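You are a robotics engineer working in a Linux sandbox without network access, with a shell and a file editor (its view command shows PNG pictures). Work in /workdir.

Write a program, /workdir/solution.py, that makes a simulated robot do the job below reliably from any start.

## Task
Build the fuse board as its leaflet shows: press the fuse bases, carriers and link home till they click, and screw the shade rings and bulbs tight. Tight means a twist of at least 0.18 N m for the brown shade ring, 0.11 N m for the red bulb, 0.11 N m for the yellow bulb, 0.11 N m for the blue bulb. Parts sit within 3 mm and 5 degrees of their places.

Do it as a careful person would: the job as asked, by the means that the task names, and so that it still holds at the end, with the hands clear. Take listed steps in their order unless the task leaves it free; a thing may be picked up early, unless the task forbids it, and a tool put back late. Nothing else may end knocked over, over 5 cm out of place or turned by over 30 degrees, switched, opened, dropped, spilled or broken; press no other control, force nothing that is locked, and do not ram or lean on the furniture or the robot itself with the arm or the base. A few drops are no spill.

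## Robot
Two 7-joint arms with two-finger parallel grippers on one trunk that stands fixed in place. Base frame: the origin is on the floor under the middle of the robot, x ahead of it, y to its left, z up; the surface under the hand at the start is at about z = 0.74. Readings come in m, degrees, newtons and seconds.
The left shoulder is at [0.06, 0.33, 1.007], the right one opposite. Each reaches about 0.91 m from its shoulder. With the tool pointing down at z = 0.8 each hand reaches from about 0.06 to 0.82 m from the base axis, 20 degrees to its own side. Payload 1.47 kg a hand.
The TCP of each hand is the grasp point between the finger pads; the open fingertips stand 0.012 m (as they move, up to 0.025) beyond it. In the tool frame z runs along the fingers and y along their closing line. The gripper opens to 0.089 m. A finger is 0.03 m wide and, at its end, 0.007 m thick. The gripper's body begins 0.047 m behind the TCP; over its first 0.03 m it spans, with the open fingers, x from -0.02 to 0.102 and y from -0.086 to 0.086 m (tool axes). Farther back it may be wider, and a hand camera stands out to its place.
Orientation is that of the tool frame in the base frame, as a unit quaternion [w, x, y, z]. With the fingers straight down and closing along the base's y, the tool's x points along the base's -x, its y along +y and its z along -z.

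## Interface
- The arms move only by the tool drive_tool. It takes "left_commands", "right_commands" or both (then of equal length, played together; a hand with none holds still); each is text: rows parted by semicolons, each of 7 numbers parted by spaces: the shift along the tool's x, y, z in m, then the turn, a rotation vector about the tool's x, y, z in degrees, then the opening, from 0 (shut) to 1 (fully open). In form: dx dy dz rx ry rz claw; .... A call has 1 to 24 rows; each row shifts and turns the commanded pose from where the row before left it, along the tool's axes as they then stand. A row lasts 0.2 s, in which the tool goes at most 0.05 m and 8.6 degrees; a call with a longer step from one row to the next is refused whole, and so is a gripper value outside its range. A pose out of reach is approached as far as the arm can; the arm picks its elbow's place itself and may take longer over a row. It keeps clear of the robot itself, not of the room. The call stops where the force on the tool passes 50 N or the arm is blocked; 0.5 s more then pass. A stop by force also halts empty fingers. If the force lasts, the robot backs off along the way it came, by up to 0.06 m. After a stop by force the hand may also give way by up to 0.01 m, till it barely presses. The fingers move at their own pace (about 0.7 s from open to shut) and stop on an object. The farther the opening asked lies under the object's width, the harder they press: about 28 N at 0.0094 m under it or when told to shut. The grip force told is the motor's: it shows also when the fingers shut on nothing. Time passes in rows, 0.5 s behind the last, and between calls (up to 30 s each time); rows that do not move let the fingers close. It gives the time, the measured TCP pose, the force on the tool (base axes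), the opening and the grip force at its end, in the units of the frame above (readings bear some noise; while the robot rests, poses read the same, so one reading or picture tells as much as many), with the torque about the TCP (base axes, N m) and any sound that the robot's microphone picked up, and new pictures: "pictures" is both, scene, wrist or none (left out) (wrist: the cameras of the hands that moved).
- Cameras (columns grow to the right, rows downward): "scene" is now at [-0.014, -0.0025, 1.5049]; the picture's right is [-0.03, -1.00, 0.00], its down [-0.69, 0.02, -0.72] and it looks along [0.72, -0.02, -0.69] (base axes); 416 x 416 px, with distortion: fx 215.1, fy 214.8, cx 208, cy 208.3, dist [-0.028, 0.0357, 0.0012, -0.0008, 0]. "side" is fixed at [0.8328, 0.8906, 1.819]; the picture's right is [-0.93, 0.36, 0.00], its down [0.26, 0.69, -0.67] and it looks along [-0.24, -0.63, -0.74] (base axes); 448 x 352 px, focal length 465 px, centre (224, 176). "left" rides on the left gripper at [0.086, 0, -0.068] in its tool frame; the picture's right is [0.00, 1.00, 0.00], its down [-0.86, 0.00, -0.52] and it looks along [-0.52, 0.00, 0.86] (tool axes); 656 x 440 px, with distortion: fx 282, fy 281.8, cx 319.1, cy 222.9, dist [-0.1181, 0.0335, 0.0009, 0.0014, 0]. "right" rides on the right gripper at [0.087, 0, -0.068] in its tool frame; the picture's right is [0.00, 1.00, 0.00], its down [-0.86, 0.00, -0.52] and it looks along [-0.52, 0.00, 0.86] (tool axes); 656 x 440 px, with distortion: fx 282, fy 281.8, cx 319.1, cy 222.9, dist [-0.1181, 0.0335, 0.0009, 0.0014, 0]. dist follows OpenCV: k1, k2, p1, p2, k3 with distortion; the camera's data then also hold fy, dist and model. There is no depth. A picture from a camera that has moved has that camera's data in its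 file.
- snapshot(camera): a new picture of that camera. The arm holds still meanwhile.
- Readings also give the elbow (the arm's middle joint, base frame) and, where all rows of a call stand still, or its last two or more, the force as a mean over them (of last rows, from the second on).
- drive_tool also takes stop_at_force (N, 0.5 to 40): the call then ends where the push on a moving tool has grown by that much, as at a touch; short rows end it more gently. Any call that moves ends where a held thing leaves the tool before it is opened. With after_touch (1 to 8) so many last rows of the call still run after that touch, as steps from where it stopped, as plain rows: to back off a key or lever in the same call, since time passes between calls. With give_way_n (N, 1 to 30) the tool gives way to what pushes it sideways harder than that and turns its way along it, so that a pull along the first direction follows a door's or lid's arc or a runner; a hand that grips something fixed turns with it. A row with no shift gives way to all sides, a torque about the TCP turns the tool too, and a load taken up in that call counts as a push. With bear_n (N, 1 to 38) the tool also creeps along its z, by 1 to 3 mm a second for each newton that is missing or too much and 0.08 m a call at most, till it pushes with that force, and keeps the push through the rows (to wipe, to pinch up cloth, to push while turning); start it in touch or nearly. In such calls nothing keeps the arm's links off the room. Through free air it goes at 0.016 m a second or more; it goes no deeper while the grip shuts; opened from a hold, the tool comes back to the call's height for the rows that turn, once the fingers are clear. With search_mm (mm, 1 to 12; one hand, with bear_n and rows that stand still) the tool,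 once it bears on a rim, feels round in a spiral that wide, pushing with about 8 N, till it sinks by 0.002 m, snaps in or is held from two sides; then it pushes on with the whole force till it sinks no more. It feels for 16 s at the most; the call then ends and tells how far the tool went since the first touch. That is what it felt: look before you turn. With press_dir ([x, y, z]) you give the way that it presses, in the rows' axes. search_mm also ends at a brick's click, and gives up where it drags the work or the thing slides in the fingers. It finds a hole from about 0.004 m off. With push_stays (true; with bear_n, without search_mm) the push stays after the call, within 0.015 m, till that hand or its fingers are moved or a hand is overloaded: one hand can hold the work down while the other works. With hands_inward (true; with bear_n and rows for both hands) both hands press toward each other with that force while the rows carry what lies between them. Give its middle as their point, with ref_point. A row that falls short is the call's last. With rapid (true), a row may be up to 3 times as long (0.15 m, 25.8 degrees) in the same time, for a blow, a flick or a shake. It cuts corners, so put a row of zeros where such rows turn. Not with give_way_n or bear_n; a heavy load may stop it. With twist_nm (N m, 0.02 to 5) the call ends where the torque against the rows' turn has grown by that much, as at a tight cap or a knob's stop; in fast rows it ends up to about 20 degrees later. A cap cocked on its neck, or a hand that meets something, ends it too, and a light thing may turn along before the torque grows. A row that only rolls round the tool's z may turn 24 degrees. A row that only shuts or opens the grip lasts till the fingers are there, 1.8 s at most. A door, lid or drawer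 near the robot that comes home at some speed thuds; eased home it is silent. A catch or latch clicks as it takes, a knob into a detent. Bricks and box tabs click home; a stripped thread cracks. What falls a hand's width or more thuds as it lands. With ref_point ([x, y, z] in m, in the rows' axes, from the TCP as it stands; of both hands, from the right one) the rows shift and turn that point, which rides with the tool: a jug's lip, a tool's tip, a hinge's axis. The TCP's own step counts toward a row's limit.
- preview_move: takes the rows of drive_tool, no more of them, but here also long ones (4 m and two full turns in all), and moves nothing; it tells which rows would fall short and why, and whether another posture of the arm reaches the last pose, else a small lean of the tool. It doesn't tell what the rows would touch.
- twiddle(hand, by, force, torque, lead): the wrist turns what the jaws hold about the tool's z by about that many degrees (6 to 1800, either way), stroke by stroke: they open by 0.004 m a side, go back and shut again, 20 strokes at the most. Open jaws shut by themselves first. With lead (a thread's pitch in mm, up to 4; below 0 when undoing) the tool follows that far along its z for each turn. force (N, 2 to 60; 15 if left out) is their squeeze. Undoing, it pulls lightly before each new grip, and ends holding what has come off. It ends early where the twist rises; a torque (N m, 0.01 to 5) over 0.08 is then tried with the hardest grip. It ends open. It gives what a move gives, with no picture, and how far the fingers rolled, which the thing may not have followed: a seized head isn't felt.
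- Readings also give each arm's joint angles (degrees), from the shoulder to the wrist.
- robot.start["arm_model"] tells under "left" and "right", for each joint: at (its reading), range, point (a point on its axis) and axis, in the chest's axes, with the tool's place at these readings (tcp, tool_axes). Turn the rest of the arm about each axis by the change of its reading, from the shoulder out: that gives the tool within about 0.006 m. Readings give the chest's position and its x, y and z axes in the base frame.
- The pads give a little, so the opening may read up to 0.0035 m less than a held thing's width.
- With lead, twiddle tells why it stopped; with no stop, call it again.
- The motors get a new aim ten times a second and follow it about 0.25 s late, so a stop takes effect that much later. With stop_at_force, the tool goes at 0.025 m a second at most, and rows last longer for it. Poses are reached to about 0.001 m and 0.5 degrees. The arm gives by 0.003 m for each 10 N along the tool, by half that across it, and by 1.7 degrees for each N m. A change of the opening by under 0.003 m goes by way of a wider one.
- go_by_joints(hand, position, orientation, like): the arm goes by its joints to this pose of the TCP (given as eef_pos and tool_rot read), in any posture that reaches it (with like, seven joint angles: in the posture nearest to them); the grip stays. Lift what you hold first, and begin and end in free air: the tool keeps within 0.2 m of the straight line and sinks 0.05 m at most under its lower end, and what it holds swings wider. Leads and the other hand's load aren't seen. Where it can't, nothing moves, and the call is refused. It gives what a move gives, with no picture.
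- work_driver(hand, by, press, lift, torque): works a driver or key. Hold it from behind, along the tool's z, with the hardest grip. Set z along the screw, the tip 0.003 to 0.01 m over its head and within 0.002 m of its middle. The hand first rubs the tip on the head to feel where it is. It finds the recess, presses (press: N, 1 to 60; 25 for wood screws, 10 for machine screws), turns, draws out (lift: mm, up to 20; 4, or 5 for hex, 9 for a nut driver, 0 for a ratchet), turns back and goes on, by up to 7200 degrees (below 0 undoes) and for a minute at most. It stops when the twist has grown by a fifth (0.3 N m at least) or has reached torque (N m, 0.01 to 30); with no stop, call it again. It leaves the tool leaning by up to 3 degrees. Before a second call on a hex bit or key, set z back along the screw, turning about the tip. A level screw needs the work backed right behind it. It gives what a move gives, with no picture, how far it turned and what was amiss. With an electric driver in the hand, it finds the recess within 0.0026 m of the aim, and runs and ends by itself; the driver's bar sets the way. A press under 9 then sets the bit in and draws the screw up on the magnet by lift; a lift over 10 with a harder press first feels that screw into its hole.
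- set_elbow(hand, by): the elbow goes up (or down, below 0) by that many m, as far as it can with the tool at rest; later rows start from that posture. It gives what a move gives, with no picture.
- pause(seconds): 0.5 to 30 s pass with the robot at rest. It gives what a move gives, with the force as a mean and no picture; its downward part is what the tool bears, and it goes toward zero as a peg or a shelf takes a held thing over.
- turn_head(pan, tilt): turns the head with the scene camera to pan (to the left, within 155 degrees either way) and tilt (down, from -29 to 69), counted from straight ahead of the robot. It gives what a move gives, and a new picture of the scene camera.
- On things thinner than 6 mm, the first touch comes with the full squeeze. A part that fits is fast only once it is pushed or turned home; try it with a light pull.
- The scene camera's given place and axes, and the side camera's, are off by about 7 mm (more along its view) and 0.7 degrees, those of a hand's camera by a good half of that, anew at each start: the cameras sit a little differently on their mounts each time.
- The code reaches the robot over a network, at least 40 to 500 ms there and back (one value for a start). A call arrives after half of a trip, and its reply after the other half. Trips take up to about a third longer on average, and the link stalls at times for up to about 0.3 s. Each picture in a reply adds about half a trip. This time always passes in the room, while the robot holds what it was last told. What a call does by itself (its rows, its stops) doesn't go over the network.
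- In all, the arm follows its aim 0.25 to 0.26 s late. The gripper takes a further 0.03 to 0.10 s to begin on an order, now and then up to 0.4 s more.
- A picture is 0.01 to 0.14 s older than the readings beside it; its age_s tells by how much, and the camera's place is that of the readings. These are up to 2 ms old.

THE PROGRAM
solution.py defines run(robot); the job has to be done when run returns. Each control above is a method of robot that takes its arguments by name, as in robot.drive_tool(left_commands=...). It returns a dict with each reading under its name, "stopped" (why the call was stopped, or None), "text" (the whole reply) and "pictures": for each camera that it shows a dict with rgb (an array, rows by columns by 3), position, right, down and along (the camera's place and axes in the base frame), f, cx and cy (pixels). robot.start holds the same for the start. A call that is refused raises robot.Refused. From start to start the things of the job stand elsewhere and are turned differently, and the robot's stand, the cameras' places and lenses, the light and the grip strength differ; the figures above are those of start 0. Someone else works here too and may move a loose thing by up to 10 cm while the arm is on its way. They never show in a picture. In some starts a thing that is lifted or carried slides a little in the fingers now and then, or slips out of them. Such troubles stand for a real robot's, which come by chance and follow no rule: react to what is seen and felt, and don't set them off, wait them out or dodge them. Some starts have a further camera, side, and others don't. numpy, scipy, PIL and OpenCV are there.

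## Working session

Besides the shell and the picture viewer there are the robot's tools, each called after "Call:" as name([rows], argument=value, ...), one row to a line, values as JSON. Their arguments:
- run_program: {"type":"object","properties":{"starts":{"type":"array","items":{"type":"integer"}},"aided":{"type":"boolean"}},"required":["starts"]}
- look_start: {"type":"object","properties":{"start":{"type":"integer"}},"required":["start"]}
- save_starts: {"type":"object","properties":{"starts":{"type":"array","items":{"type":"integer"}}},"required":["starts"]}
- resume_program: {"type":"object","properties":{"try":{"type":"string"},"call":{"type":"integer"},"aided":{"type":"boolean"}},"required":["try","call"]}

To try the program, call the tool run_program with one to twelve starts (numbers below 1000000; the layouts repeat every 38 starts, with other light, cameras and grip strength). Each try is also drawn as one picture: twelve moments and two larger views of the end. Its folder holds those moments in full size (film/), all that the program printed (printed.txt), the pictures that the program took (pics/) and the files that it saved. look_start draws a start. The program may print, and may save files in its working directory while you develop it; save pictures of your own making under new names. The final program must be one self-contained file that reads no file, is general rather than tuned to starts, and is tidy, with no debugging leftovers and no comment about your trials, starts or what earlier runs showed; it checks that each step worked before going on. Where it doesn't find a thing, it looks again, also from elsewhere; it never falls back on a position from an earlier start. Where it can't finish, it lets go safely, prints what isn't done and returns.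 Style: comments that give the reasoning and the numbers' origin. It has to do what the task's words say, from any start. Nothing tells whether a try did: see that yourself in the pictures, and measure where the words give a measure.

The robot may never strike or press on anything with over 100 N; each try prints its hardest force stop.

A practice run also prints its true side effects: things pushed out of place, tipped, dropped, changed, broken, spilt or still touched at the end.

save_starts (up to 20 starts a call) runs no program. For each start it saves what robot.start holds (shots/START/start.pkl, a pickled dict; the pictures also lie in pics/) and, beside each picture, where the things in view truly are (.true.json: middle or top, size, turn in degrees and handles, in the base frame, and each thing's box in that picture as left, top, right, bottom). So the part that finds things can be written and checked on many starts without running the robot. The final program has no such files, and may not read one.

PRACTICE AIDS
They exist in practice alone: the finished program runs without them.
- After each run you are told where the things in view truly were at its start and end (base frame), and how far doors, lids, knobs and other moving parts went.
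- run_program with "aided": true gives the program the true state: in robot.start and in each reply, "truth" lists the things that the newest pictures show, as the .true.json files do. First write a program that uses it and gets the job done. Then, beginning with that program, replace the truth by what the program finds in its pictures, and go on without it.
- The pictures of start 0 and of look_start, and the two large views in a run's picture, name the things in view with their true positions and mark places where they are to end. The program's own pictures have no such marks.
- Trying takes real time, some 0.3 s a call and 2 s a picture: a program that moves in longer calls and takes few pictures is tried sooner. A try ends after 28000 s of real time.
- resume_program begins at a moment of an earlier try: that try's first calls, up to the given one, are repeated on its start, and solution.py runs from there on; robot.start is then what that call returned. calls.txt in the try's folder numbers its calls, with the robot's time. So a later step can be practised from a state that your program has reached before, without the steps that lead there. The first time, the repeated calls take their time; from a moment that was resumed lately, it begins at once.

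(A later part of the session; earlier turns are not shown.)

```bash
cd /workdir; cat src/m8_job.py
```

```text
# ---------------------------------------------------------------- the job

WHOLE_BENCH = -350, 250, -530, 425, -45, 55
SURVEY = {'left': [(-170, 20), (-170, 180), (-170, 340), (-30, 380), (-30, 220), (110, 360), (110, 210), (110, 50)],
          'right': [(-210, -80), (-210, -250), (-190, -410), (-60, -250), (-50, -420), (100, -420), (100, -270), (110, -110)]}
SQUEEZE = 10.0  # asking for a gap this far under the part's width gives the full grip


class Job:
    def __init__(self, robot):
        self.robot, self.reading = robot, robot.start
        self.arms = [Arm(self, 'left'), Arm(self, 'right')]
        self.kinds, self.parts, self.board = kit(), [], None
        self.clicks, self.angles = 0, itertools.cycle([(0, 0, 280), (-100, 0, 220), (-30, 90, 220), (-30, -90, 220)])

    def call(self, name, **arguments):
        reply = getattr(self.robot, name)(**arguments)
        if 'left_eef_pos' in reply:
            self.reading = reply
        self.clicks += 'heard' in reply['text'] and 'snap' in reply['text']
        return reply

    def other(self, arm):
        return self.arms[1 - self.arms.index(arm)]

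    def on_board(self, *point):
        return moved(self.board, np.array([point], float))[0]

    def terrain(self, *without):
        return Terrain(self.board, [part for part in self.parts if part not in without])

    def bench(self):
        return Terrain(self.board, [part for part in self.parts if part.home is not None])

    def nearest_arm(self, point):
        return min(self.arms, key=lambda arm: length(arm.chain.shoulder - point))

    # ------------------------------------------------------------ looking

    def calibrate(self):
        """Finds the board, and both hand cameras' mounts, from pictures taken with the wrist turned all round."""
        self.board = shift(origin(spot_board(View(self.reading['pictures']['scene']), np.array([620, 0, 782]), 220, 4)[1]))
        for arm in self.arms:
            arm.tuck()
        views = []
        for arm, side in zip(self.arms, (1, -1)):
            self.other(arm).park(self.terrain())
            for (x, y), wrist in (((-70, 0), 120), ((0, 90), 40), ((40, 10), -40), ((-60, -60), -120)):
                views.append(arm.look(self.on_board(-15, 20 * side, 0), np.array([x, y * side, 225]), self.terrain(), wrist))
                if len(views) == 1:
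                    self.board = spot_board(views[0], origin(self.board), 60, 2)[1]
            self.board, share = fit_board(views, self.board, (12, 9, 6, 4, 3, 2), self.terrain(), self.arms[:len(views) // 4])
        if share < 0.6:
            raise Trouble('the board was not found')
        return views

    def look_at(self, arm, spots, offsets):
        terrain, views = self.terrain(), []
        self.other(arm).park(terrain)
        for spot, offset in itertools.product(spots, offsets):
            try:
                views.append(arm.look(spot, np.array(offset), terrain))
            except Trouble as trouble:
                print(f'One picture left out: {trouble}')
        return views

    def missing(self):
        return [kind for kind in self.kinds for _ in kind.homes[sum(part.kind is kind for part in self.parts):]]

    def free_homes(self, kind):
        return [home for home in kind.homes if not any(part.home is home for part in self.parts)]

    def take_stock(self, views, box):
        """Checks the loose parts in a box of the board's frame against new pictures, and seeks the missing."""
        bench = self.bench()
        for view in views:
            view.classify(bench)
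        for part in list(self.parts):
            place = origin(inv(self.board) @ part.pose)
            if part.home is None and np.all((place > box[0::2]) & (place < box[1::2])):
                if len(good_views(views, part.kind.shape, part.pose, bench)) > 1:
                    if examine(part.kind, part.pose, views, bench).quality < 0.75 * part.quality:
                        self.note('gone', part.kind.name)
                        self.parts.remove(part)
        for part in search(self.missing(), views, box, bench, self.parts):
            self.note('found', part.kind.name, part.quality, origin(part.pose), lean(part.pose))
            self.parts.append(part)
            for home in self.free_homes(part.kind):
                if part.kind.stage >= 2 and sits_over(part.kind, inv(self.board) @ part.pose, home, part.kind.thread + 1.5):
                    part.home, part.pose, part.fast = home, self.board @ home, not part.kind.thread

    def survey(self, views=()):
        """Looks over the whole bench, from another angle each time, and adds a second round if need be."""
        views = list(views)
        for _ in range(2):
            offset = next(self.angles)
            for arm in self.arms[::-1]:
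                views += self.look_at(arm, [self.on_board(x, y, MAT_TOP) for x, y in SURVEY[arm.name]], [offset])
            self.take_stock(views, np.array(WHOLE_BENCH))
            if not self.missing():
                return

    def look_again(self, part):
        """Seeks a part near its last place, as far as someone may have moved it, and then everywhere."""
        x, y, _ = origin(inv(self.board) @ part.pose)
        spot = self.on_board(x, y, MAT_TOP)
        views = self.look_at(self.nearest_arm(spot), [spot], [(-90, 0, 260), (0, 90, 260), (40, 0, 270), (0, -90, 260)])
        self.parts.remove(part)
        self.take_stock(views, np.array([x - 160, x + 160, y - 160, y + 160, -45, 100]))
        if self.missing():
            self.survey()

    def confirm(self, part, view):
        """Checks in a close picture that a part still lies where it did, and refines its place.
        Edges decide, as the glossy parts mirror their surroundings when they are seen at a slant."""
        swing = 0 if part.kind.shape.round and lean(part.pose) < 10 else 10
        pose, score = relocate(part.kind.shape, part.pose, view, self.terrain(part), (9, 9, 0, 0, 0, swing), (2, 2, 0.2, 0.4, 0.4, 2))
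        self.note('confirm', score, difference(part.kind, pose, part.pose))
        if score < 0.4:
            raise Trouble(f'the {part.kind.name} is not where it was')
        part.pose = pose

    def measure_grip(self, arm, terrain):
        """Finds how the part sits in the hand. It can only have slid along the pads or turned on them.
        The fingers hide much of it, so a slide is believed on less evidence once the part has missed its place."""
        view, expected, axes = arm.picture(), arm.pose @ inv(arm.hold), arm.pose[:3, :3]
        spreads = (0.6, 0.4, 0.6, 1.5, 1.5, 1.5) if arm.part.kind.stage == 4 else (0.6, 0.1, 0.6, 0.1, 1.2, 0.1)  # a globe may sit any way
        pose, score = relocate(arm.part.kind.shape, expected, view, terrain, (12, 0, 12, 0, 21, 0), spreads, axes, 0.03 if arm.missed else 0.15)
        self.note('grip', score, (origin(pose) - origin(expected)) @ axes, turn_of(pose @ inv(expected)) @ axes)
        if score > 0.3:
            arm.grip['tool'] = inv(pose) @ arm.pose

    def inspect(self, arm, part):
        """Checks that a part sits in its place, and follows the board, which shifts a little within its stops."""
        view = arm.look(origin(part.pose) * (1, 0.7, 1), np.array([-130, 0, 190]), self.terrain())
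        board, share = fit_board([view], self.board, (5, 3, 2, 2), self.terrain())
        self.note('board', share, origin(inv(self.board) @ board), turn_of(inv(self.board) @ board)[2])
        if share > 0.5:
            self.board = board
        for other in self.parts:
            if other.home is not None:
                other.pose = self.board @ other.home
        pose, score = relocate(part.kind.shape, part.pose, view, self.terrain(part), (1.5, 1.5, 24, 0, 0, 0), (0.5, 0.5, 2, 1, 1, 1))
        self.note('seat', score, origin(pose) - origin(part.pose), lean(pose))
        if part.kind.stage >= 2 and (score < 0.35 or length(origin(pose - part.pose)) > 2.5):  # for the others the click tells
            part.home, part.fast, part.doubtful = None, False, True
            raise Trouble(f'the {part.kind.name} does not look seated')

    # ------------------------------------------------------------ handling

    def pick(self, move):
        arm, part, width = move.arm, move.part, move.grip['width'][0]
        self.note('move', part.kind.name, arm.name, width, 180 - lean(part.pose @ move.approach), 180 - lean(move.grip['tool'][0]), move.home is None, move.cost)
        openings = np.minimum(width + np.array([SPARE, 10, 13, 16]), FULL_GAP)
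        roomy = self.terrain(part).finger_room(part.pose @ move.approach, np.minimum(openings + 3, FULL_GAP)) > 0
        opening, terrain = openings[roomy].max(initial=openings[0]), self.terrain()
        self.other(arm).park(terrain)
        arm.set_gap(opening)
        arm.go(part.pose @ move.approach @ shift(-BACK * Z), terrain)
        part.doubtful = True
        self.confirm(part, arm.picture())
        tool = part.pose @ move.approach
        arm.slide(tool @ shift((10 - BACK) * Z))
        if not arm.slide(tool, 4, stop_at_force=6):
            arm.set_gap(width - SQUEEZE)
            self.note('gap', arm.gap - width)
            if -3.5 < arm.gap - width < 2.5:  # the pads give by up to 3.5 mm
                arm.part, arm.grip, arm.missed, part.doubtful = part, move.grip, False, False
                if not arm.slide(shift(30 * Z) @ tool, 5, stop_at_force=10):
                    return
                arm.part, part.doubtful = None, True
        arm.shunned.append(tool)
        arm.set_gap(opening)
        arm.back_off()
        raise Trouble(f'the fingers did not get hold of the {part.kind.name}')

    def bring(self, move):
        """Carries the held part over its target, and returns the tool's pose there. The part
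        may slide in the fingers on the way, so its place in the hand is measured on arrival."""
        arm, kind, terrain = move.arm, move.part.kind, self.terrain(move.part)
        target, rise = (move.target, 30) if move.home is None else (shift(kind.thread * Z) @ move.target, kind.entry - kind.thread + 15)
        for _ in range(3):
            if move.home is None:
                costs = grip_costs([arm], kind, arm.grip, target, rise, terrain)[0, 0]
            else:
                costs = home_costs([arm], kind, arm.grip, move.target, terrain)[0, 0]
            if np.isinf(costs).all():
                raise Trouble(f'the {kind.name} has slid too far in the fingers')
            turned, before = target @ kind.symmetry[np.argmin(costs)], arm.hold.copy()
            arm.go(shift(rise * Z) @ turned @ before, terrain)
            self.measure_grip(arm, terrain)
            if max(np.divide(difference(kind, inv(arm.hold), inv(before)), (2.5, 4))) < 1:
                return turned @ arm.hold
        arm.shunned.append(turned @ arm.hold)
        raise Trouble(f'the {kind.name} keeps sliding in the fingers')

    def set_down(self, move):
        arm, tool = move.arm, self.bring(move)
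        touched = arm.slide(shift(5 * Z) @ tool, 4, stop_at_force=4) or arm.slide(shift(-8 * Z) @ tool, 0.6, stop_at_force=2.5)
        height = (origin(arm.pose) - origin(tool))[2]
        self.note('down', origin(arm.pose) - origin(tool))
        move.part.pose, move.part.doubtful = move.target, not touched or abs(height) > 4
        arm.let_go()

    def insert(self, move):
        """Lowers the part into its place, feeling for the hole where it meets a rim, and presses it till it clicks."""
        arm, part, kind, tool = move.arm, move.part, move.part.kind, self.bring(move)
        depth, clicks, snaps = kind.entry - kind.thread, self.clicks, kind.stage < 2
        height = lambda: (origin(arm.pose) - origin(tool))[2]
        if not arm.slide(shift((depth + 2.5) * Z) @ tool, 3, stop_at_force=4):
            arm.slide(shift(-4 * Z) @ tool, 0.8, stop_at_force=3 if snaps else 2)
            self.note('lowered', origin(arm.pose) - origin(tool), arm.read('wrist_force'))
            if height() > (depth - 3 if snaps else 2.5):
                arm.press(12 if snaps else 4, 2, search_mm=3)
                self.note('searched', origin(arm.pose) - origin(tool), self.clicks - clicks)
        for force in (12, 22, 32):  # the catches take about 7 N
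            if snaps and self.clicks == clicks and height() < depth - 2:
                arm.press(force, 8)
                self.note('pressed', origin(arm.pose) - origin(tool), arm.read('wrist_force'), self.clicks - clicks)
        if not (self.clicks > clicks if snaps else height() < 2.5):
            arm.shunned.append(tool)
            arm.missed = True
            held_fast = arm.slide(shift((depth + 15 - height()) * Z) @ arm.pose, 2, stop_at_force=20) and height() < depth - 2
            if not held_fast:
                raise Trouble(f'the {kind.name} did not go in')
        if kind.thread:
            self.start_thread(arm, origin(move.target))
        part.home, part.pose, part.fast = move.home, move.target, not kind.thread
        arm.let_go()
        if part.fast:
            self.inspect(arm, part)

    # ------------------------------------------------------------ screwing

    def stroke(self, arm, poses):
        """Turns the gripped part through poses 7.5 degrees apart, following the thread down (the leads
        are 2 and 4 mm). True if the twist rose; a running thread takes up to 0.1 N m."""
        drop = np.arange(1, len(poses) + 1)[:, None] * 7.5 * 3 / 360 * Z
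        return arm.drive(list(shift(-drop) @ poses), twist_nm=0.15)

    def twist(self, arm, centre):
        """The torque with which the part resists being turned clockwise, about its own axis."""
        lever = (origin(arm.pose) - centre) / 1000
        return (arm.read('torque') + np.cross(lever, arm.read('wrist_force')))[2]

    def start_thread(self, arm, centre):
        terrain = self.terrain(arm.part)
        poses = turn_about(centre, Z, -7.5 * np.arange(1, 17)) @ arm.pose
        free = np.isfinite(arm.postures(poses, terrain)[1]) & (terrain.palm_room(poses) > 0)
        free &= terrain.finger_room(poses, arm.grip['width'][0] + SPARE) > 0
        count = max(np.argmin(np.r_[free, False]), 4)
        self.note('start', count, self.stroke(arm, poses[:count]), self.twist(arm, centre), arm.read('wrist_force'))

    def screw(self, part):
        """Turns the part stroke by stroke until it resists with 0.2 N m more than the twist asked."""
        kind, centre = part.kind, origin(part.pose)
        width = kind.grips['width'][0]
        arm, poses = plan_strokes(self.arms, part, self.terrain(part))
        self.note('strokes', arm.name, len(poses), 180 - lean(poses[0]))
        terrain = self.terrain()
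        self.other(arm).park(terrain)
        arm.set_gap(width + 12)
        arm.go(poses[0] @ shift(-BACK * Z), terrain)
        amiss, turned = arm.slide(poses[0], 4, stop_at_force=8), 0.0
        while not (amiss or part.fast):
            arm.set_gap(width - SQUEEZE)
            slack = self.twist(arm, centre)
            amiss = abs(arm.gap - width) > 4 or turned > 1800  # a whole thread takes 1200 degrees at most
            if not amiss and self.stroke(arm, poses[1:]):
                twists = [self.twist(arm, centre)]
                for _ in range(8):
                    arm.slide(turn_about(centre, Z, -2.5) @ arm.commanded)
                    twists.append(self.twist(arm, centre))
                    part.fast = twists[-1] > kind.twist + 0.2
                    if part.fast:
                        break
                self.note('twists', turned, slack, np.array(twists), arm.read('wrist_force'))
            done = np.argmin(length(turn_of(inv(arm.pose) @ poses)))
            turned += max(7.5 * done, 45)
            arm.set_gap(width + 12)
            if not (amiss or part.fast):
                arm.drive(poses[:max(done, 1)][::-1])
        self.note('turned', turned, arm.gap)
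        arm.back_off()
        if amiss:
            part.home, part.doubtful = None, True
            arm.shunned.append(poses[0])
            raise Trouble(f'the {kind.name} did not get tight')
        self.inspect(arm, part)

    # ------------------------------------------------------------ order of work

    def choose(self, stage, loose):
        """The next move of a stage: in the leaflet's order, with as few set-downs as can be.
        Parts that have fallen on the board go first, then those nearest to it."""
        loose = sorted(loose, key=lambda part: (part.pose[2, 3] < self.board[2, 3], length(origin(part.pose - self.board))))
        for kind in [kind for kind in self.kinds if kind.stage == stage]:
            for home, limit, part in itertools.product(self.free_homes(kind), (SET_DOWN, np.inf), loose):
                move = part.kind is kind and plan_move(self.arms, part, self.board, home, self.terrain(part), limit)
                if move:
                    return move

    def make_room(self, stage, loose):
        """A move that takes away the nearest neighbour of a part that the fingers cannot get at."""
        pairs = [(length(origin(part.pose - other.pose)), other) for part in loose if part.kind.stage == stage
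                 for other in loose if other is not part]
        for distance, other in sorted(pairs, key=lambda pair: pair[0]):
            move = distance < 110 and plan_move(self.arms, other, self.board, None, self.terrain(other))
            if move:
                return move

    def advance(self, stage):
        """Does the next thing that a stage needs."""
        for arm in self.arms:
            if arm.part:
                arm.part.pose = arm.pose @ inv(arm.hold)
                move = self.choose(stage, [arm.part]) or plan_move(self.arms, arm.part, self.board, None, self.terrain(arm.part))
                self.note('replan', move and move.home is None, move and move.cost)
                return self.deliver(move) if move else arm.put_away()
        for part in self.parts:
            if part.doubtful:
                return self.look_again(part)
        for part in self.parts:
            if part.home is not None and not part.fast:
                return self.screw(part)
        loose = [part for part in self.parts if part.home is None]
        move = self.choose(stage, loose) or self.make_room(stage, loose)
        if move:
            self.pick(move)
            return self.deliver(move)
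        self.parts = [part for part in self.parts if part.home is not None or part.kind.stage != stage]
        self.survey()

    def deliver(self, move):
        (self.set_down if move.home is None else self.insert)(move)

    def undone(self, stage):
        return [kind.name for kind in self.kinds if kind.stage == stage
                for _ in kind.homes[sum(part.kind is kind and part.fast for part in self.parts):]]

    def build(self):
        self.survey(self.calibrate())
        for stage in range(len(STAGES)):
            for _ in range(30):
                if self.undone(stage):
                    try:
                        self.advance(stage)
                    except (Trouble, self.robot.Refused) as trouble:
                        print(f'Trying again: {trouble}')
            if self.undone(stage):
                return

    def withdraw(self):
        for arm in self.arms:
            if arm.part:
                arm.put_away()
            arm.park(self.terrain())
```

```bash
cd /workdir; cat src/m0_base.py src/m1_models.py src/m2_arm.py
```

```text
"""Builds the fuse board in the leaflet's order: bases, link and carriers, domes, rings, bulbs.

The hand cameras are calibrated on the board's print, and the parts are found by matching their
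shapes to several pictures. Each part is picked with a grip that also suits its place; where there
is none, it is first set down elsewhere, turned or within the other arm's reach.

Lengths are in mm, angles in degrees, poses are 4x4 matrices in the robot's base frame.
"""
import itertools

import cv2
import numpy as np
from scipy import ndimage
from scipy.spatial.transform import Rotation

cv2.setNumThreads(1)
X, Y, Z = np.eye(3)
inv = np.linalg.inv


class Trouble(Exception):
    """A step did not go as planned; the job looks again and makes a new plan."""


# ---------------------------------------------------------------- geometry

def length(v):
    return np.sqrt(np.sum(np.square(v), axis=-1))


def unit(v):
    return v / np.maximum(length(v), 1e-9)[..., None]


def dot(a, b):
    return np.sum(a * b, axis=-1)


def shift(offset):
    pose = np.broadcast_to(np.eye(4), np.shape(offset)[:-1] + (4, 4)).copy()
    pose[..., :3, 3] = offset
    return pose


def turn(axis, degrees=1.0):
    """Rotation by axis * degrees (both may be arrays) about the origin."""
    vector = np.radians(degrees)[..., None] * np.asarray(axis, float)
    pose = shift(np.zeros(vector.shape))
    pose[..., :3, :3] = Rotation.from_rotvec(vector.reshape(-1, 3)).as_matrix().reshape(vector.shape + (3,))
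    return pose


def turn_about(point, axis, degrees=1.0):
    return shift(point) @ turn(axis, degrees) @ shift(-np.asarray(point))


def turn_of(pose):
    """The rotation vector of a pose, in degrees."""
    return np.degrees(Rotation.from_matrix(pose[..., :3, :3]).as_rotvec())


def quaternion(pose):
    return np.roll(Rotation.from_matrix(pose[:3, :3]).as_quat(), 1).tolist()


def origin(pose):
    return pose[..., :3, 3]


def moved(pose, points):
    return points @ np.swapaxes(pose[..., :3, :3], -1, -2) + pose[..., None, :3, 3]


def lean(pose):
    """How far a pose's z axis is from pointing up."""
    return np.degrees(np.arccos(np.clip(pose[..., 2, 2], -1, 1)))


def grid(*axes):
    return np.stack(np.meshgrid(*axes, indexing='ij'), -1).reshape(-1, len(axes)).astype(float)


def spread_out(points, count):
    """A choice of points, each as far as can be from those before it."""
    chosen, gaps = [], length(points)
    for _ in range(count):
        chosen.append(points[np.argmax(gaps)])
        gaps = np.minimum(gaps if chosen[1:] else np.inf, length(points - chosen[-1]))
    return np.array(chosen)


def upright(directions):
    """The least turns that bring the directions to point up."""
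    axes = unit(np.cross(directions + 1e-6 * X, Z))
    return turn(axes, np.degrees(np.arccos(np.clip(unit(directions)[..., 2], -1, 1))))


def corners(box):
    return grid(box[0:2], box[2:4], box[4:6])


def segment(a, b, count):
    """Points along a straight edge, clear of its ends, each with the edge's direction."""
    a, b = np.asarray(a, float), np.asarray(b, float)
    points = a + (np.arange(count)[:, None] + 0.5) / count * (b - a)
    return np.hstack([points, np.tile(unit(b - a), (count, 1))])


def circle(radius, z, count, centre=(0, 0)):
    a = np.arange(count) * 2 * np.pi / count
    c, s = np.cos(a), np.sin(a)
    return np.c_[centre[0] + radius * c, centre[1] + radius * s, 0 * a + z, -s, c, 0 * a]


def rectangle(centre, half_x, half_y, spacing):
    ring = np.array(centre) + np.array([(-1, -1, 0), (1, -1, 0), (1, 1, 0), (-1, 1, 0)]) * (half_x, half_y, 0)
    return np.vstack([segment(a, b, int(length(b - a) / spacing) + 2) for a, b in zip(ring, np.roll(ring, -1, 0))])


# ---------------------------------------------------------------- the kit and the bench, as measured

UNSURE, LIGHT, DARK, GREY, RED, YELLOW, BLUE, BARE, BEIGE = range(9)  # what a pixel shows; brass is yellow
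VOXELS = (100, 100, 90)  # 1 mm cells about a shape's middle


class Shape:
    """A solid made of boxes (x0, x1, y0, y1, z0, z1), or turned from a profile of (radius, z) points.
    Paint is a list of (box, colour); marks are edges that are only printed or sunk into the surface."""

    def __init__(self, colour, boxes=(), profile=(), creases=(), paint=(), marks=(), roundings=(0,)):
        self.colour, self.boxes, self.profile = colour, np.array(boxes, float), np.array(profile, float)
        self.round = len(profile) > 0
        cells = grid(*[np.arange(n) - n / 2 + 0.5 for n in VOXELS])
        within = lambda box, radius=0.0: length(cells - np.clip(cells, box[0::2] + radius, box[1::2] - radius)) <= 0.85 * radius
        edges = [np.hstack([mark, np.tile(np.r_[Z, Z, 0], (len(mark), 1))]) for mark in marks]
        if self.round:
            section = np.zeros((900, 720), np.uint8)
            cv2.fillPoly(section, [np.round(10 * (self.profile + (0, 45))).astype(np.int32)], 1)
            solid = section[(10 * (cells[:, 2] + 45)).astype(int), (10 * length(cells[:, :2])).astype(int)] > 0
            self.hull = np.vstack([circle(r, z, 24)[:, :3] for r, z in profile])
            edges += [np.hstack([circle(*profile[i], 28), np.zeros((28, 7))]) for i in creases]
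        else:
            solid = np.any([within(box, radius) for box, radius in zip(self.boxes, roundings)], 0)
            self.hull = np.vstack([corners(box) for box in self.boxes])
            for (box, radius), axis, sides in itertools.product(zip(self.boxes, roundings), range(3), grid((0, 1), (0, 1))):
                box, across = box.reshape(3, 2) + (radius, -radius), [(axis + 1) % 3, (axis + 2) % 3]
                ends = box.T.copy()
                ends[:, across] = box[across, sides.astype(int)]
                if np.ptp(box[axis]) > 4:  # each edge point carries the normals of its two faces, and its rounding
                    points = segment(*ends, int(np.ptp(box[axis]) / 5) + 2)
                    normals = np.eye(3)[across] * (2 * sides[:, None] - 1)
                    edges.append(np.hstack([points, np.tile(np.r_[normals.ravel(), radius], (len(points), 1))]))
        colours = solid * np.uint8(colour)
        for box, tint in paint:
            colours[solid & within(np.array(box))] = tint
        self.cells = colours.reshape(VOXELS)
        self.edges = np.vstack(edges) if edges else np.zeros((0, 13))
        skin = solid & ~np.all([np.roll(self.cells, s, a) for a in range(3) for s in (-1, 1)], 0).ravel()
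        self.skin, self.skin_colours = cells[skin], colours[skin]
        self.sparse = np.vstack([self.hull, self.skin[::len(self.skin) // 90]])
        self.radius = length(self.hull).max()
        probes = np.random.default_rng(0).uniform(self.hull.min(0) - 7, self.hull.max(0) + 7, (4000, 3))
        near = lambda gap: self.contains(probes[:, None] + gap * unit(grid(*[(-1, 0, 1)] * 3)))
        self.core = spread_out(probes[near(0.9).all(1)], 70)  # points inside it, and points 3 to 6 mm outside
        self.shell = spread_out(probes[near(6).any(1) & ~near(3).any(1)], 70)

    def contains(self, points):
        index = np.clip(points + np.array(VOXELS) / 2, 0, np.array(VOXELS) - 1).astype(int)
        return self.cells[index[..., 0], index[..., 1], index[..., 2]] > 0

    def outline(self, eye):
        """The edge points (with directions) that can be seen from a point in the shape's frame."""
        edges, sight = self.edges, unit(eye - self.edges[:, :3])
        if self.round:  # add the points where the line of sight grazes the curved wall
            a, b = self.profile, np.roll(self.profile, -1, 0)
            r, z = np.vstack([0.75 * a + 0.25 * b, 0.25 * a + 0.75 * b]).T
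            dr, dz = np.tile(unit(b - a), (2, 1)).T
            cosine = (dz * r - dr * (z - eye[2])) / (dz * length(eye[:2]) + 1e-9)
            edges = edges[:, :6]
            for side in (-1, 1):
                angle = np.arctan2(eye[1], eye[0]) + side * np.arccos(np.clip(cosine, -1, 1))
                c, s = np.cos(angle), np.sin(angle)
                edges = np.vstack([edges, np.c_[r * c, r * s, z, dr * c, dr * s, dz][(abs(cosine) < 1) & (dz > 0)]])
        else:
            first, second = dot(sight, edges[:, 6:9])[:, None], dot(sight, edges[:, 9:12])[:, None]
            grazed = unit(np.where(first * second < 0, abs(second) * edges[:, 6:9] + abs(first) * edges[:, 9:12], edges[:, 6:9] + edges[:, 9:12]))
            edges = np.hstack([edges[:, :3] + edges[:, 12:] * grazed, edges[:, 3:6]])[np.maximum(first, second)[:, 0] > 0.05]
        rays = edges[:, None, :3] + unit(eye - edges[:, :3])[:, None] * np.arange(1.5, 70, 1.5)[:, None]
        return edges[self.contains(rays).sum(1) < (3 if self.round else 2)]


class Kind:
    """What a part is and how it is fitted. `homes` are its places in the board's frame. It meets the rim
    of its place `entry` mm above home, and the thread, if it has one, `thread` mm above. `faces` are
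    the boxes that the pads may close on, each with its axis; `stances` the turns in which it can be set down."""

    def __init__(self, name, stage, shape, homes, entry, faces, stances, thread=0.0, twist=0.0):
        self.name, self.stage, self.shape, self.homes = name, stage, shape, homes
        self.entry, self.stances, self.thread, self.twist = entry, turn(stances), thread, twist
        self.perches = []  # poses on the board in which it may be set down too
        self.grips = np.concatenate([grips_on(shape, axis, np.array(box)) for axis, box in faces])
        self.symmetry = turn(Z, np.arange(0, 360, 15 if shape.round else 180))
        ups = np.vstack([circle(np.sin(a), np.cos(a), int(24 * np.sin(a)) + 1)[:, :3] for a in np.radians(np.arange(0, 181, 15))])
        if shape.round:  # the ways it may lie, 15 degrees apart; long parts do not stand on end
            self.rests = inv(upright(ups[ups[:, 2] > -0.3]))
        else:
            ups = ups[(abs(ups[:, 1]) < 0.55) & (ups[:, 0] > -0.01) & (ups[:, 2] > (-0.7 if stage else -0.1))]
            self.rests = (turn(Z, np.arange(0, 360, 15))[:, None] @ upright(ups)).reshape(-1, 4, 4)

    def oddness(self, poses):
        """0 where the part leans as it usually does (the mat's edge adds up to 20 degrees), up to 1 where not."""
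        usual = np.r_[0, lean(self.stances) * (self.stage in (1, 4))]
        return np.clip(abs(lean(poses)[..., None] - usual).min(-1) / 15 - 1.2, 0, 1)


def centred(width, depth, z0, z1, y=0.0):
    return -width / 2, width / 2, y - depth / 2, y + depth / 2, z0, z1


# The board's frame has its origin in the middle of the board's top, x away from the robot.
COLUMNS = {RED: 105.2, YELLOW: 18.1, BLUE: -69.1}
FUSE_ROW, TAB_ROW, LAMP_ROW, NEUTRAL = -45.15, 11.85, 55.0, -128.0
TABLE_TOP, MAT_TOP = -42.0, -30.0
GLOBE = np.array([0, 0, 14.6])  # the middle of a bulb's glass
STAGES = 'bases', 'link and carriers', 'domes', 'rings', 'bulbs'


def base_kind(name, column, width, depth, height):
    """A block with two brass-lined slots in its top."""
    top, pitch = height / 2, 0.3 * depth
    marks = [rectangle((0, y, top + 0.2), 3.8, 5.9, 3) for y in (-pitch, pitch)]
    shape = Shape(LIGHT, [centred(width, depth, -top, top)], marks=marks, roundings=(0.6,))
    faces = [(axis, shape.boxes[0]) for axis in (X, Y, Z, -Z)]
    return Kind(name, 0, shape, [shift((FUSE_ROW, column, top)) @ turn(Z, 90)], 8.5, faces, [0 * X, 90 * X, 90 * Y])


def carrier_kind(name, column, floor, width, depth, plate, label):
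    """Two blades 12 long, a plate, and a handle 18 high; `floor` is the top of what it plugs into."""
    top, handle = (30 + plate) / 2, (14, 0.65 * depth)
    boxes = [centred(width, depth, 12 - top, top - 18), centred(*handle, top - 18, top)]
    blades = [centred(2, 12, -top, 12 - top, y) for y in np.array([-0.3, 0.3]) * (depth + 4)]
    paint = [(blade, YELLOW) for blade in blades] + [(centred(7.6, 20, top - 1, top), label)]
    shape = Shape(DARK if label == DARK else LIGHT, boxes + blades, paint=paint, roundings=(1.1, 2.5, 0.2, 0.2),
                  marks=[rectangle((0, 0, top + 0.2), 3.8, 10, 3)] * (label != DARK))
    faces = [(axis, box) for box in shape.boxes[:2] for axis in (X, Y)] + [(axis, shape.boxes[0]) for axis in (Z, -Z)]
    # It rests on the plate's edge and either the handle or, unless it is as narrow as the link, the blades.
    tilts = np.degrees([np.arctan2(18, (handle[0] - width) / 2), np.arctan2(12, width / 2 - 1)])[:1 if label == DARK else 2]
    kind = Kind(name, 1, shape, [shift((FUSE_ROW, column, floor + top - 12)) @ turn(Z, 90)], 12, faces, np.outer(tilts, Y))
    if label == DARK:  # laid across its block, the link has room under its ends for a hand that comes in low
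        kind.perches = [shift((FUSE_ROW, column, floor + 10.7)) @ turn(Z, yaw) @ shift(-6 * X) @ kind.stances[0] for yaw in (0, 180)]
    return kind


def bulb_kind(name, colour):
    globe = [(22 * np.cos(a), GLOBE[2] + 22 * np.sin(a)) for a in np.radians(np.arange(-30, 91, 15))]
    profile = [(0, -36.5), (9, -36.5), (13, -32), (13, -16), (13.8, -12), (16.7, -4), (18.8, 1)] + globe[1:]
    shape = Shape(colour, profile=profile, paint=[(centred(40, 40, -40, -16), GREY)])
    home = shift((LAMP_ROW, COLUMNS[colour], 57))
    return Kind(name, 4, shape, [home], 21, [(Y, centred(16, 44, 6.6, 22.6))], [0 * Y, 77 * Y], thread=9.6, twist=0.11)


def kit():
    holders = lambda z: [shift((LAMP_ROW, y, z)) for y in COLUMNS.values()]
    dome = Shape(LIGHT, creases=(0, 1, 4, 5), profile=[(25.3, -12), (28.8, -12), (28.8, 0), (28.2, 6),
                                                       (24.9, 12), (19.6, 12), (19.6, 9), (25, 4)])
    ring = Shape(DARK, creases=(0, 1, 4, 5), profile=[(19.2, -6.5), (23.5, -6.5), (25.3, -5), (25.3, 5), (23.5, 6.5), (19.2, 6.5)])
    return [base_kind('large fuse base', COLUMNS[RED], 40, 86, 30),
            base_kind('medium fuse base', COLUMNS[YELLOW], 33, 70, 26),
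            base_kind('small fuse base', COLUMNS[BLUE], 27, 56, 22),
            carrier_kind('neutral link', NEUTRAL, 18, 22, 52, 6, DARK),
            carrier_kind('large fuse carrier', COLUMNS[RED], 30, 38, 82, 8, RED),
            carrier_kind('medium fuse carrier', COLUMNS[YELLOW], 26, 31, 66, 8, YELLOW),
            carrier_kind('small fuse carrier', COLUMNS[BLUE], 22, 25, 52, 8, BLUE),
            Kind('lamp dome', 2, dome, holders(12), 41, [(Y, centred(6, 57.2, -8, 3))], [0 * Y, 94 * Y]),
            Kind('shade ring', 3, ring, holders(30), 17, [(Y, centred(6, 50, -5, 5))], [0 * Y], thread=6.6, twist=0.18),
            bulb_kind('red bulb', RED), bulb_kind('yellow bulb', YELLOW), bulb_kind('blue bulb', BLUE)]


# What stands fixed round the board, in its frame, each box with the surface that a camera sees on it.
UNKNOWN, TABLE, MAT, BOARD, WOOD = range(5)
BENCH = [((-385, 190, -520, 700, -60, TABLE_TOP), TABLE), ((-140, 190, -400, 400, -42, MAT_TOP), MAT),
         ((-100, 100, -155, 155, -30, 0), BOARD),
         ((-113, -101, -62, 62, -30, -20), WOOD), ((101, 113, -62, 62, -30, -20), WOOD),  # the board's stops
         ((-50, 50, 156, 168, -30, -20), WOOD), ((-50, 50, -168, -156, -30, -20), WOOD),
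         ((180, 190, -400, 400, -30, -5), WOOD), ((108, 152, -385, -185, -30, -12), WOOD),  # rail, bulb rack
         ((47, 63, 337, 363, -30, -16), WOOD), ((47, 63, 269, 295, -30, -16), WOOD),  # rests for the carriers
         ((47, 63, 202, 228, -30, -16), WOOD), ((135, 151, 269, 295, -30, -16), WOOD),
         ((-73, -17, -140, -116, 0, 18), UNKNOWN),  # the neutral block
         ((-156, 282, 409, 700, -42, 14), UNKNOWN), ((-140, 270, 445, 690, -42, 45), UNKNOWN)]  # bin, cloths in it
SHELF_END, SHELF_FACE = -15.0, -540.0  # a tall shelf fills the corner short of this x and y
MAT_COLOUR = -0.38, -0.02, -0.42  # log of red/green, blue/green and green, less the table's
RACK_HOLES = (130, -209), (130, -285), (130, -361)
HOLDER_STEPS = (24.0, 6.6), (18.5, 41.0)  # radius and height of a lamp holder's flange and tube
LEAFLET_FOOT, LEAFLET_SLOPE = 192.0, 1.7  # the leaflets lean back from behind the rail


# ---------------------------------------------------------------- arm and hand

FULL_GAP = 88.9
PAD_LENGTH, PAD_HALF_WIDTH = 38.0, 15.0
CAMERA = shift((86.5, 0, -67.5)) @ turn(Y, -31.1) @ turn(Z, 90)  # nominal mount, from the task's figures


def tip(gap):
    """How far the fingertips stand beyond the TCP: they swing on 55 mm links as the hand shuts."""
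    return np.sqrt(55.0 ** 2 - (gap / 2 - 9.0) ** 2) - 30.04


# Points on the outside of a finger, from its tip's inner edge: the pad, 7 thick, the rib behind it, the links.
FINGER = np.vstack([grid(np.linspace(-15, 15, 5), (0, 7), [0]), grid((-15, 15), (0, 7), (-7, -15, -26, -38)),
                    grid((-8, 8), [13.5], (-11, -20, -30)), grid((-14, 14), (0, 17), [-42]),
                    grid((-8, 8), [26], [-51]), grid((-8, 8), [34], [-60])])
# The rest of the hand in the tool frame: its body, the box on its back, the camera and the flange.
PALM = np.vstack([grid((-20, 0, 18, 36), np.linspace(-52, 52, 7), [-47]), grid((-28, 37), np.linspace(-50, 50, 5), [-85]),
                  grid((-20, 25), (-56, 56), (-70, -100)), grid([-58], (-16, 16), (-80, -100, -120)),
                  *[grid([x], (-14, 14), [z]) for x, z in ((73, -77), (86, -70), (99, -65), (113, -87), (55, -103))],
                  *[circle(radius, z, 8)[:, :3] for radius, z in ((48, -150), (55, -200), (55, -290))]])


def finger_points(gap):
    """Both fingers with their knuckles in the tool frame, for one gap or an array of them."""
    gap = np.asarray(gap, float)[..., None, None]
    knuckle = grid((-8, 8), [55], [-35]) + 0.37 * gap * (Y - Z)
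    side = np.concatenate([FINGER + gap / 2 * Y + tip(gap) * Z, knuckle], -2)
    return np.concatenate([side, side * (1, -1, 1)], -2)


SWIVEL = 28.0  # keeps the elbow's housing off the shelf, which may stand 120 mm beside the shoulder
# Balls that cover an arm's housings with all joints at zero: link, ahead, outward, up (from the shoulder), radius.
HOUSINGS = [(2, 26, 10, 150, 65), (2, 52, 0, 293, 65), (2, 52, 62, 293, 58), (3, -25, 0, 420, 58),
            (4, -25, 45, 550, 55), (4, -25, 45, 635, 55), (5, -101, 0, 635, 55)]


class Chain:
    """An arm's kinematics. The seventh freedom is fixed by swinging the elbow inward by SWIVEL."""

    def __init__(self, model, chest):
        self.range = np.array(model['range'], float)
        self.axes, self.points = unit(np.array(model['axis'], float)), 1000 * (np.array(model['point']) + chest)
        self.tool = shift(1000 * (np.array(model['tcp']) + chest))
        self.tool[:3, :3] = Rotation.from_matrix(np.transpose(model['tool_axes'])).as_matrix()
        links = self.links(-np.array(model['at']))  # from here on everything refers to all joints at zero
        self.axes = np.array([link[:3, :3] @ axis for link, axis in zip(links, self.axes)])
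        self.points = np.array([moved(link, point[None])[0] for link, point in zip(links, self.points)])
        self.tool = links[6] @ self.tool
        self.shoulder, elbow, wrist = self.points[[0, 3, 4]]
        self.upper, self.fore = elbow - self.shoulder, wrist - elbow
        self.wrist_out, _, self.wrist_down = abs(origin(self.tool) - wrist)
        self.outward = np.sign(self.shoulder[1])

    def links(self, joints):
        poses = [np.eye(4)]
        for i in range(7):
            poses.append(poses[-1] @ turn_about(self.points[i], self.axes[i], joints[..., i]))
        return poses[1:]

    def forward(self, joints):
        """The tool's pose and the middles of the housings."""
        links = self.links(joints)
        middles = [moved(links[i], self.shoulder + [(x, y * self.outward, z)]) for i, x, y, z, _ in HOUSINGS]
        return links[6] @ self.tool, np.concatenate(middles, -2)

    def solve(self, tools):
        """Joint angles for an array of tool poses, and a strain that is inf where they are out of reach."""
        def roll_axis(link, direction):  # a link's roll axis misses the elbow, so it is askew to the link
            return unit(link[2] * direction - link[0] * np.cross(side, direction))

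        z, swivel = tools[:, :3, 2], np.radians(-self.outward * SWIVEL)
        flange = origin(tools) - self.wrist_down * z
        upper, fore = length(self.upper), length(self.fore)
        wrist = flange - self.wrist_out * unit((flange - self.shoulder) * (1, 1, 0))
        for _ in range(14):  # the wrist sits off the tool's axis, on the side that the forearm decides
            span = length(wrist - self.shoulder)
            out = (wrist - self.shoulder) / span[:, None]
            side = unit(np.cross(Z, out))
            side = np.cos(swivel) * side - np.sin(swivel) * np.cross(out, side)
            bend = np.arccos(np.clip((upper ** 2 + span ** 2 - fore ** 2) / (2 * upper * span), -1, 1))[:, None]
            elbow = self.shoulder + upper * (np.cos(bend) * out + np.sin(bend) * np.cross(out, side))
            hinge = np.cross(roll_axis(self.fore, wrist - elbow), z)
            spread = length(hinge)
            hinge = unit(hinge) * np.where(dot(hinge, side) < 0, -1, 1)[:, None]
            miss = flange - self.wrist_out * np.cross(z, hinge) - wrist
            wrist = wrist + 0.8 * miss
        raised = roll_axis(self.upper, elbow - self.shoulder)
        joints, rotation = np.zeros((len(tools), 7)), np.eye(3)
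        for i, (start, end) in enumerate(((Y, np.cross(Z, raised)), (Z, raised), (Y, side), (self.fore, wrist - elbow),
                                          (Y, hinge), (self.tool[:3, 2], z), (self.tool[:3, 0], tools[:, :3, 0]))):
            axis, start = rotation @ self.axes[i], rotation @ start
            joints[:, i] = np.degrees(np.arctan2(dot(np.cross(start, end), axis), dot(start, end)))
            rotation = rotation @ turn(self.axes[i], joints[:, i])[:, :3, :3]
        # The model is good to 6 mm, and a stretched arm or a straight wrist follows lines badly.
        spare = upper + fore - span
        room = np.minimum(joints - self.range[:, 0], self.range[:, 1] - joints).min(1)
        fine = (length(miss) < 1) & (spare > 9) & (span > 230) & (spread > 0.3) & (room > 8) & (abs(joints[:, 4]) < 95)
        strain = np.maximum(1 - spare / 35, 0) + np.maximum(1 - spread / 0.5, 0) + np.maximum(1 - room / 30, 0)
        return joints, np.where(fine, strain, np.inf)
```

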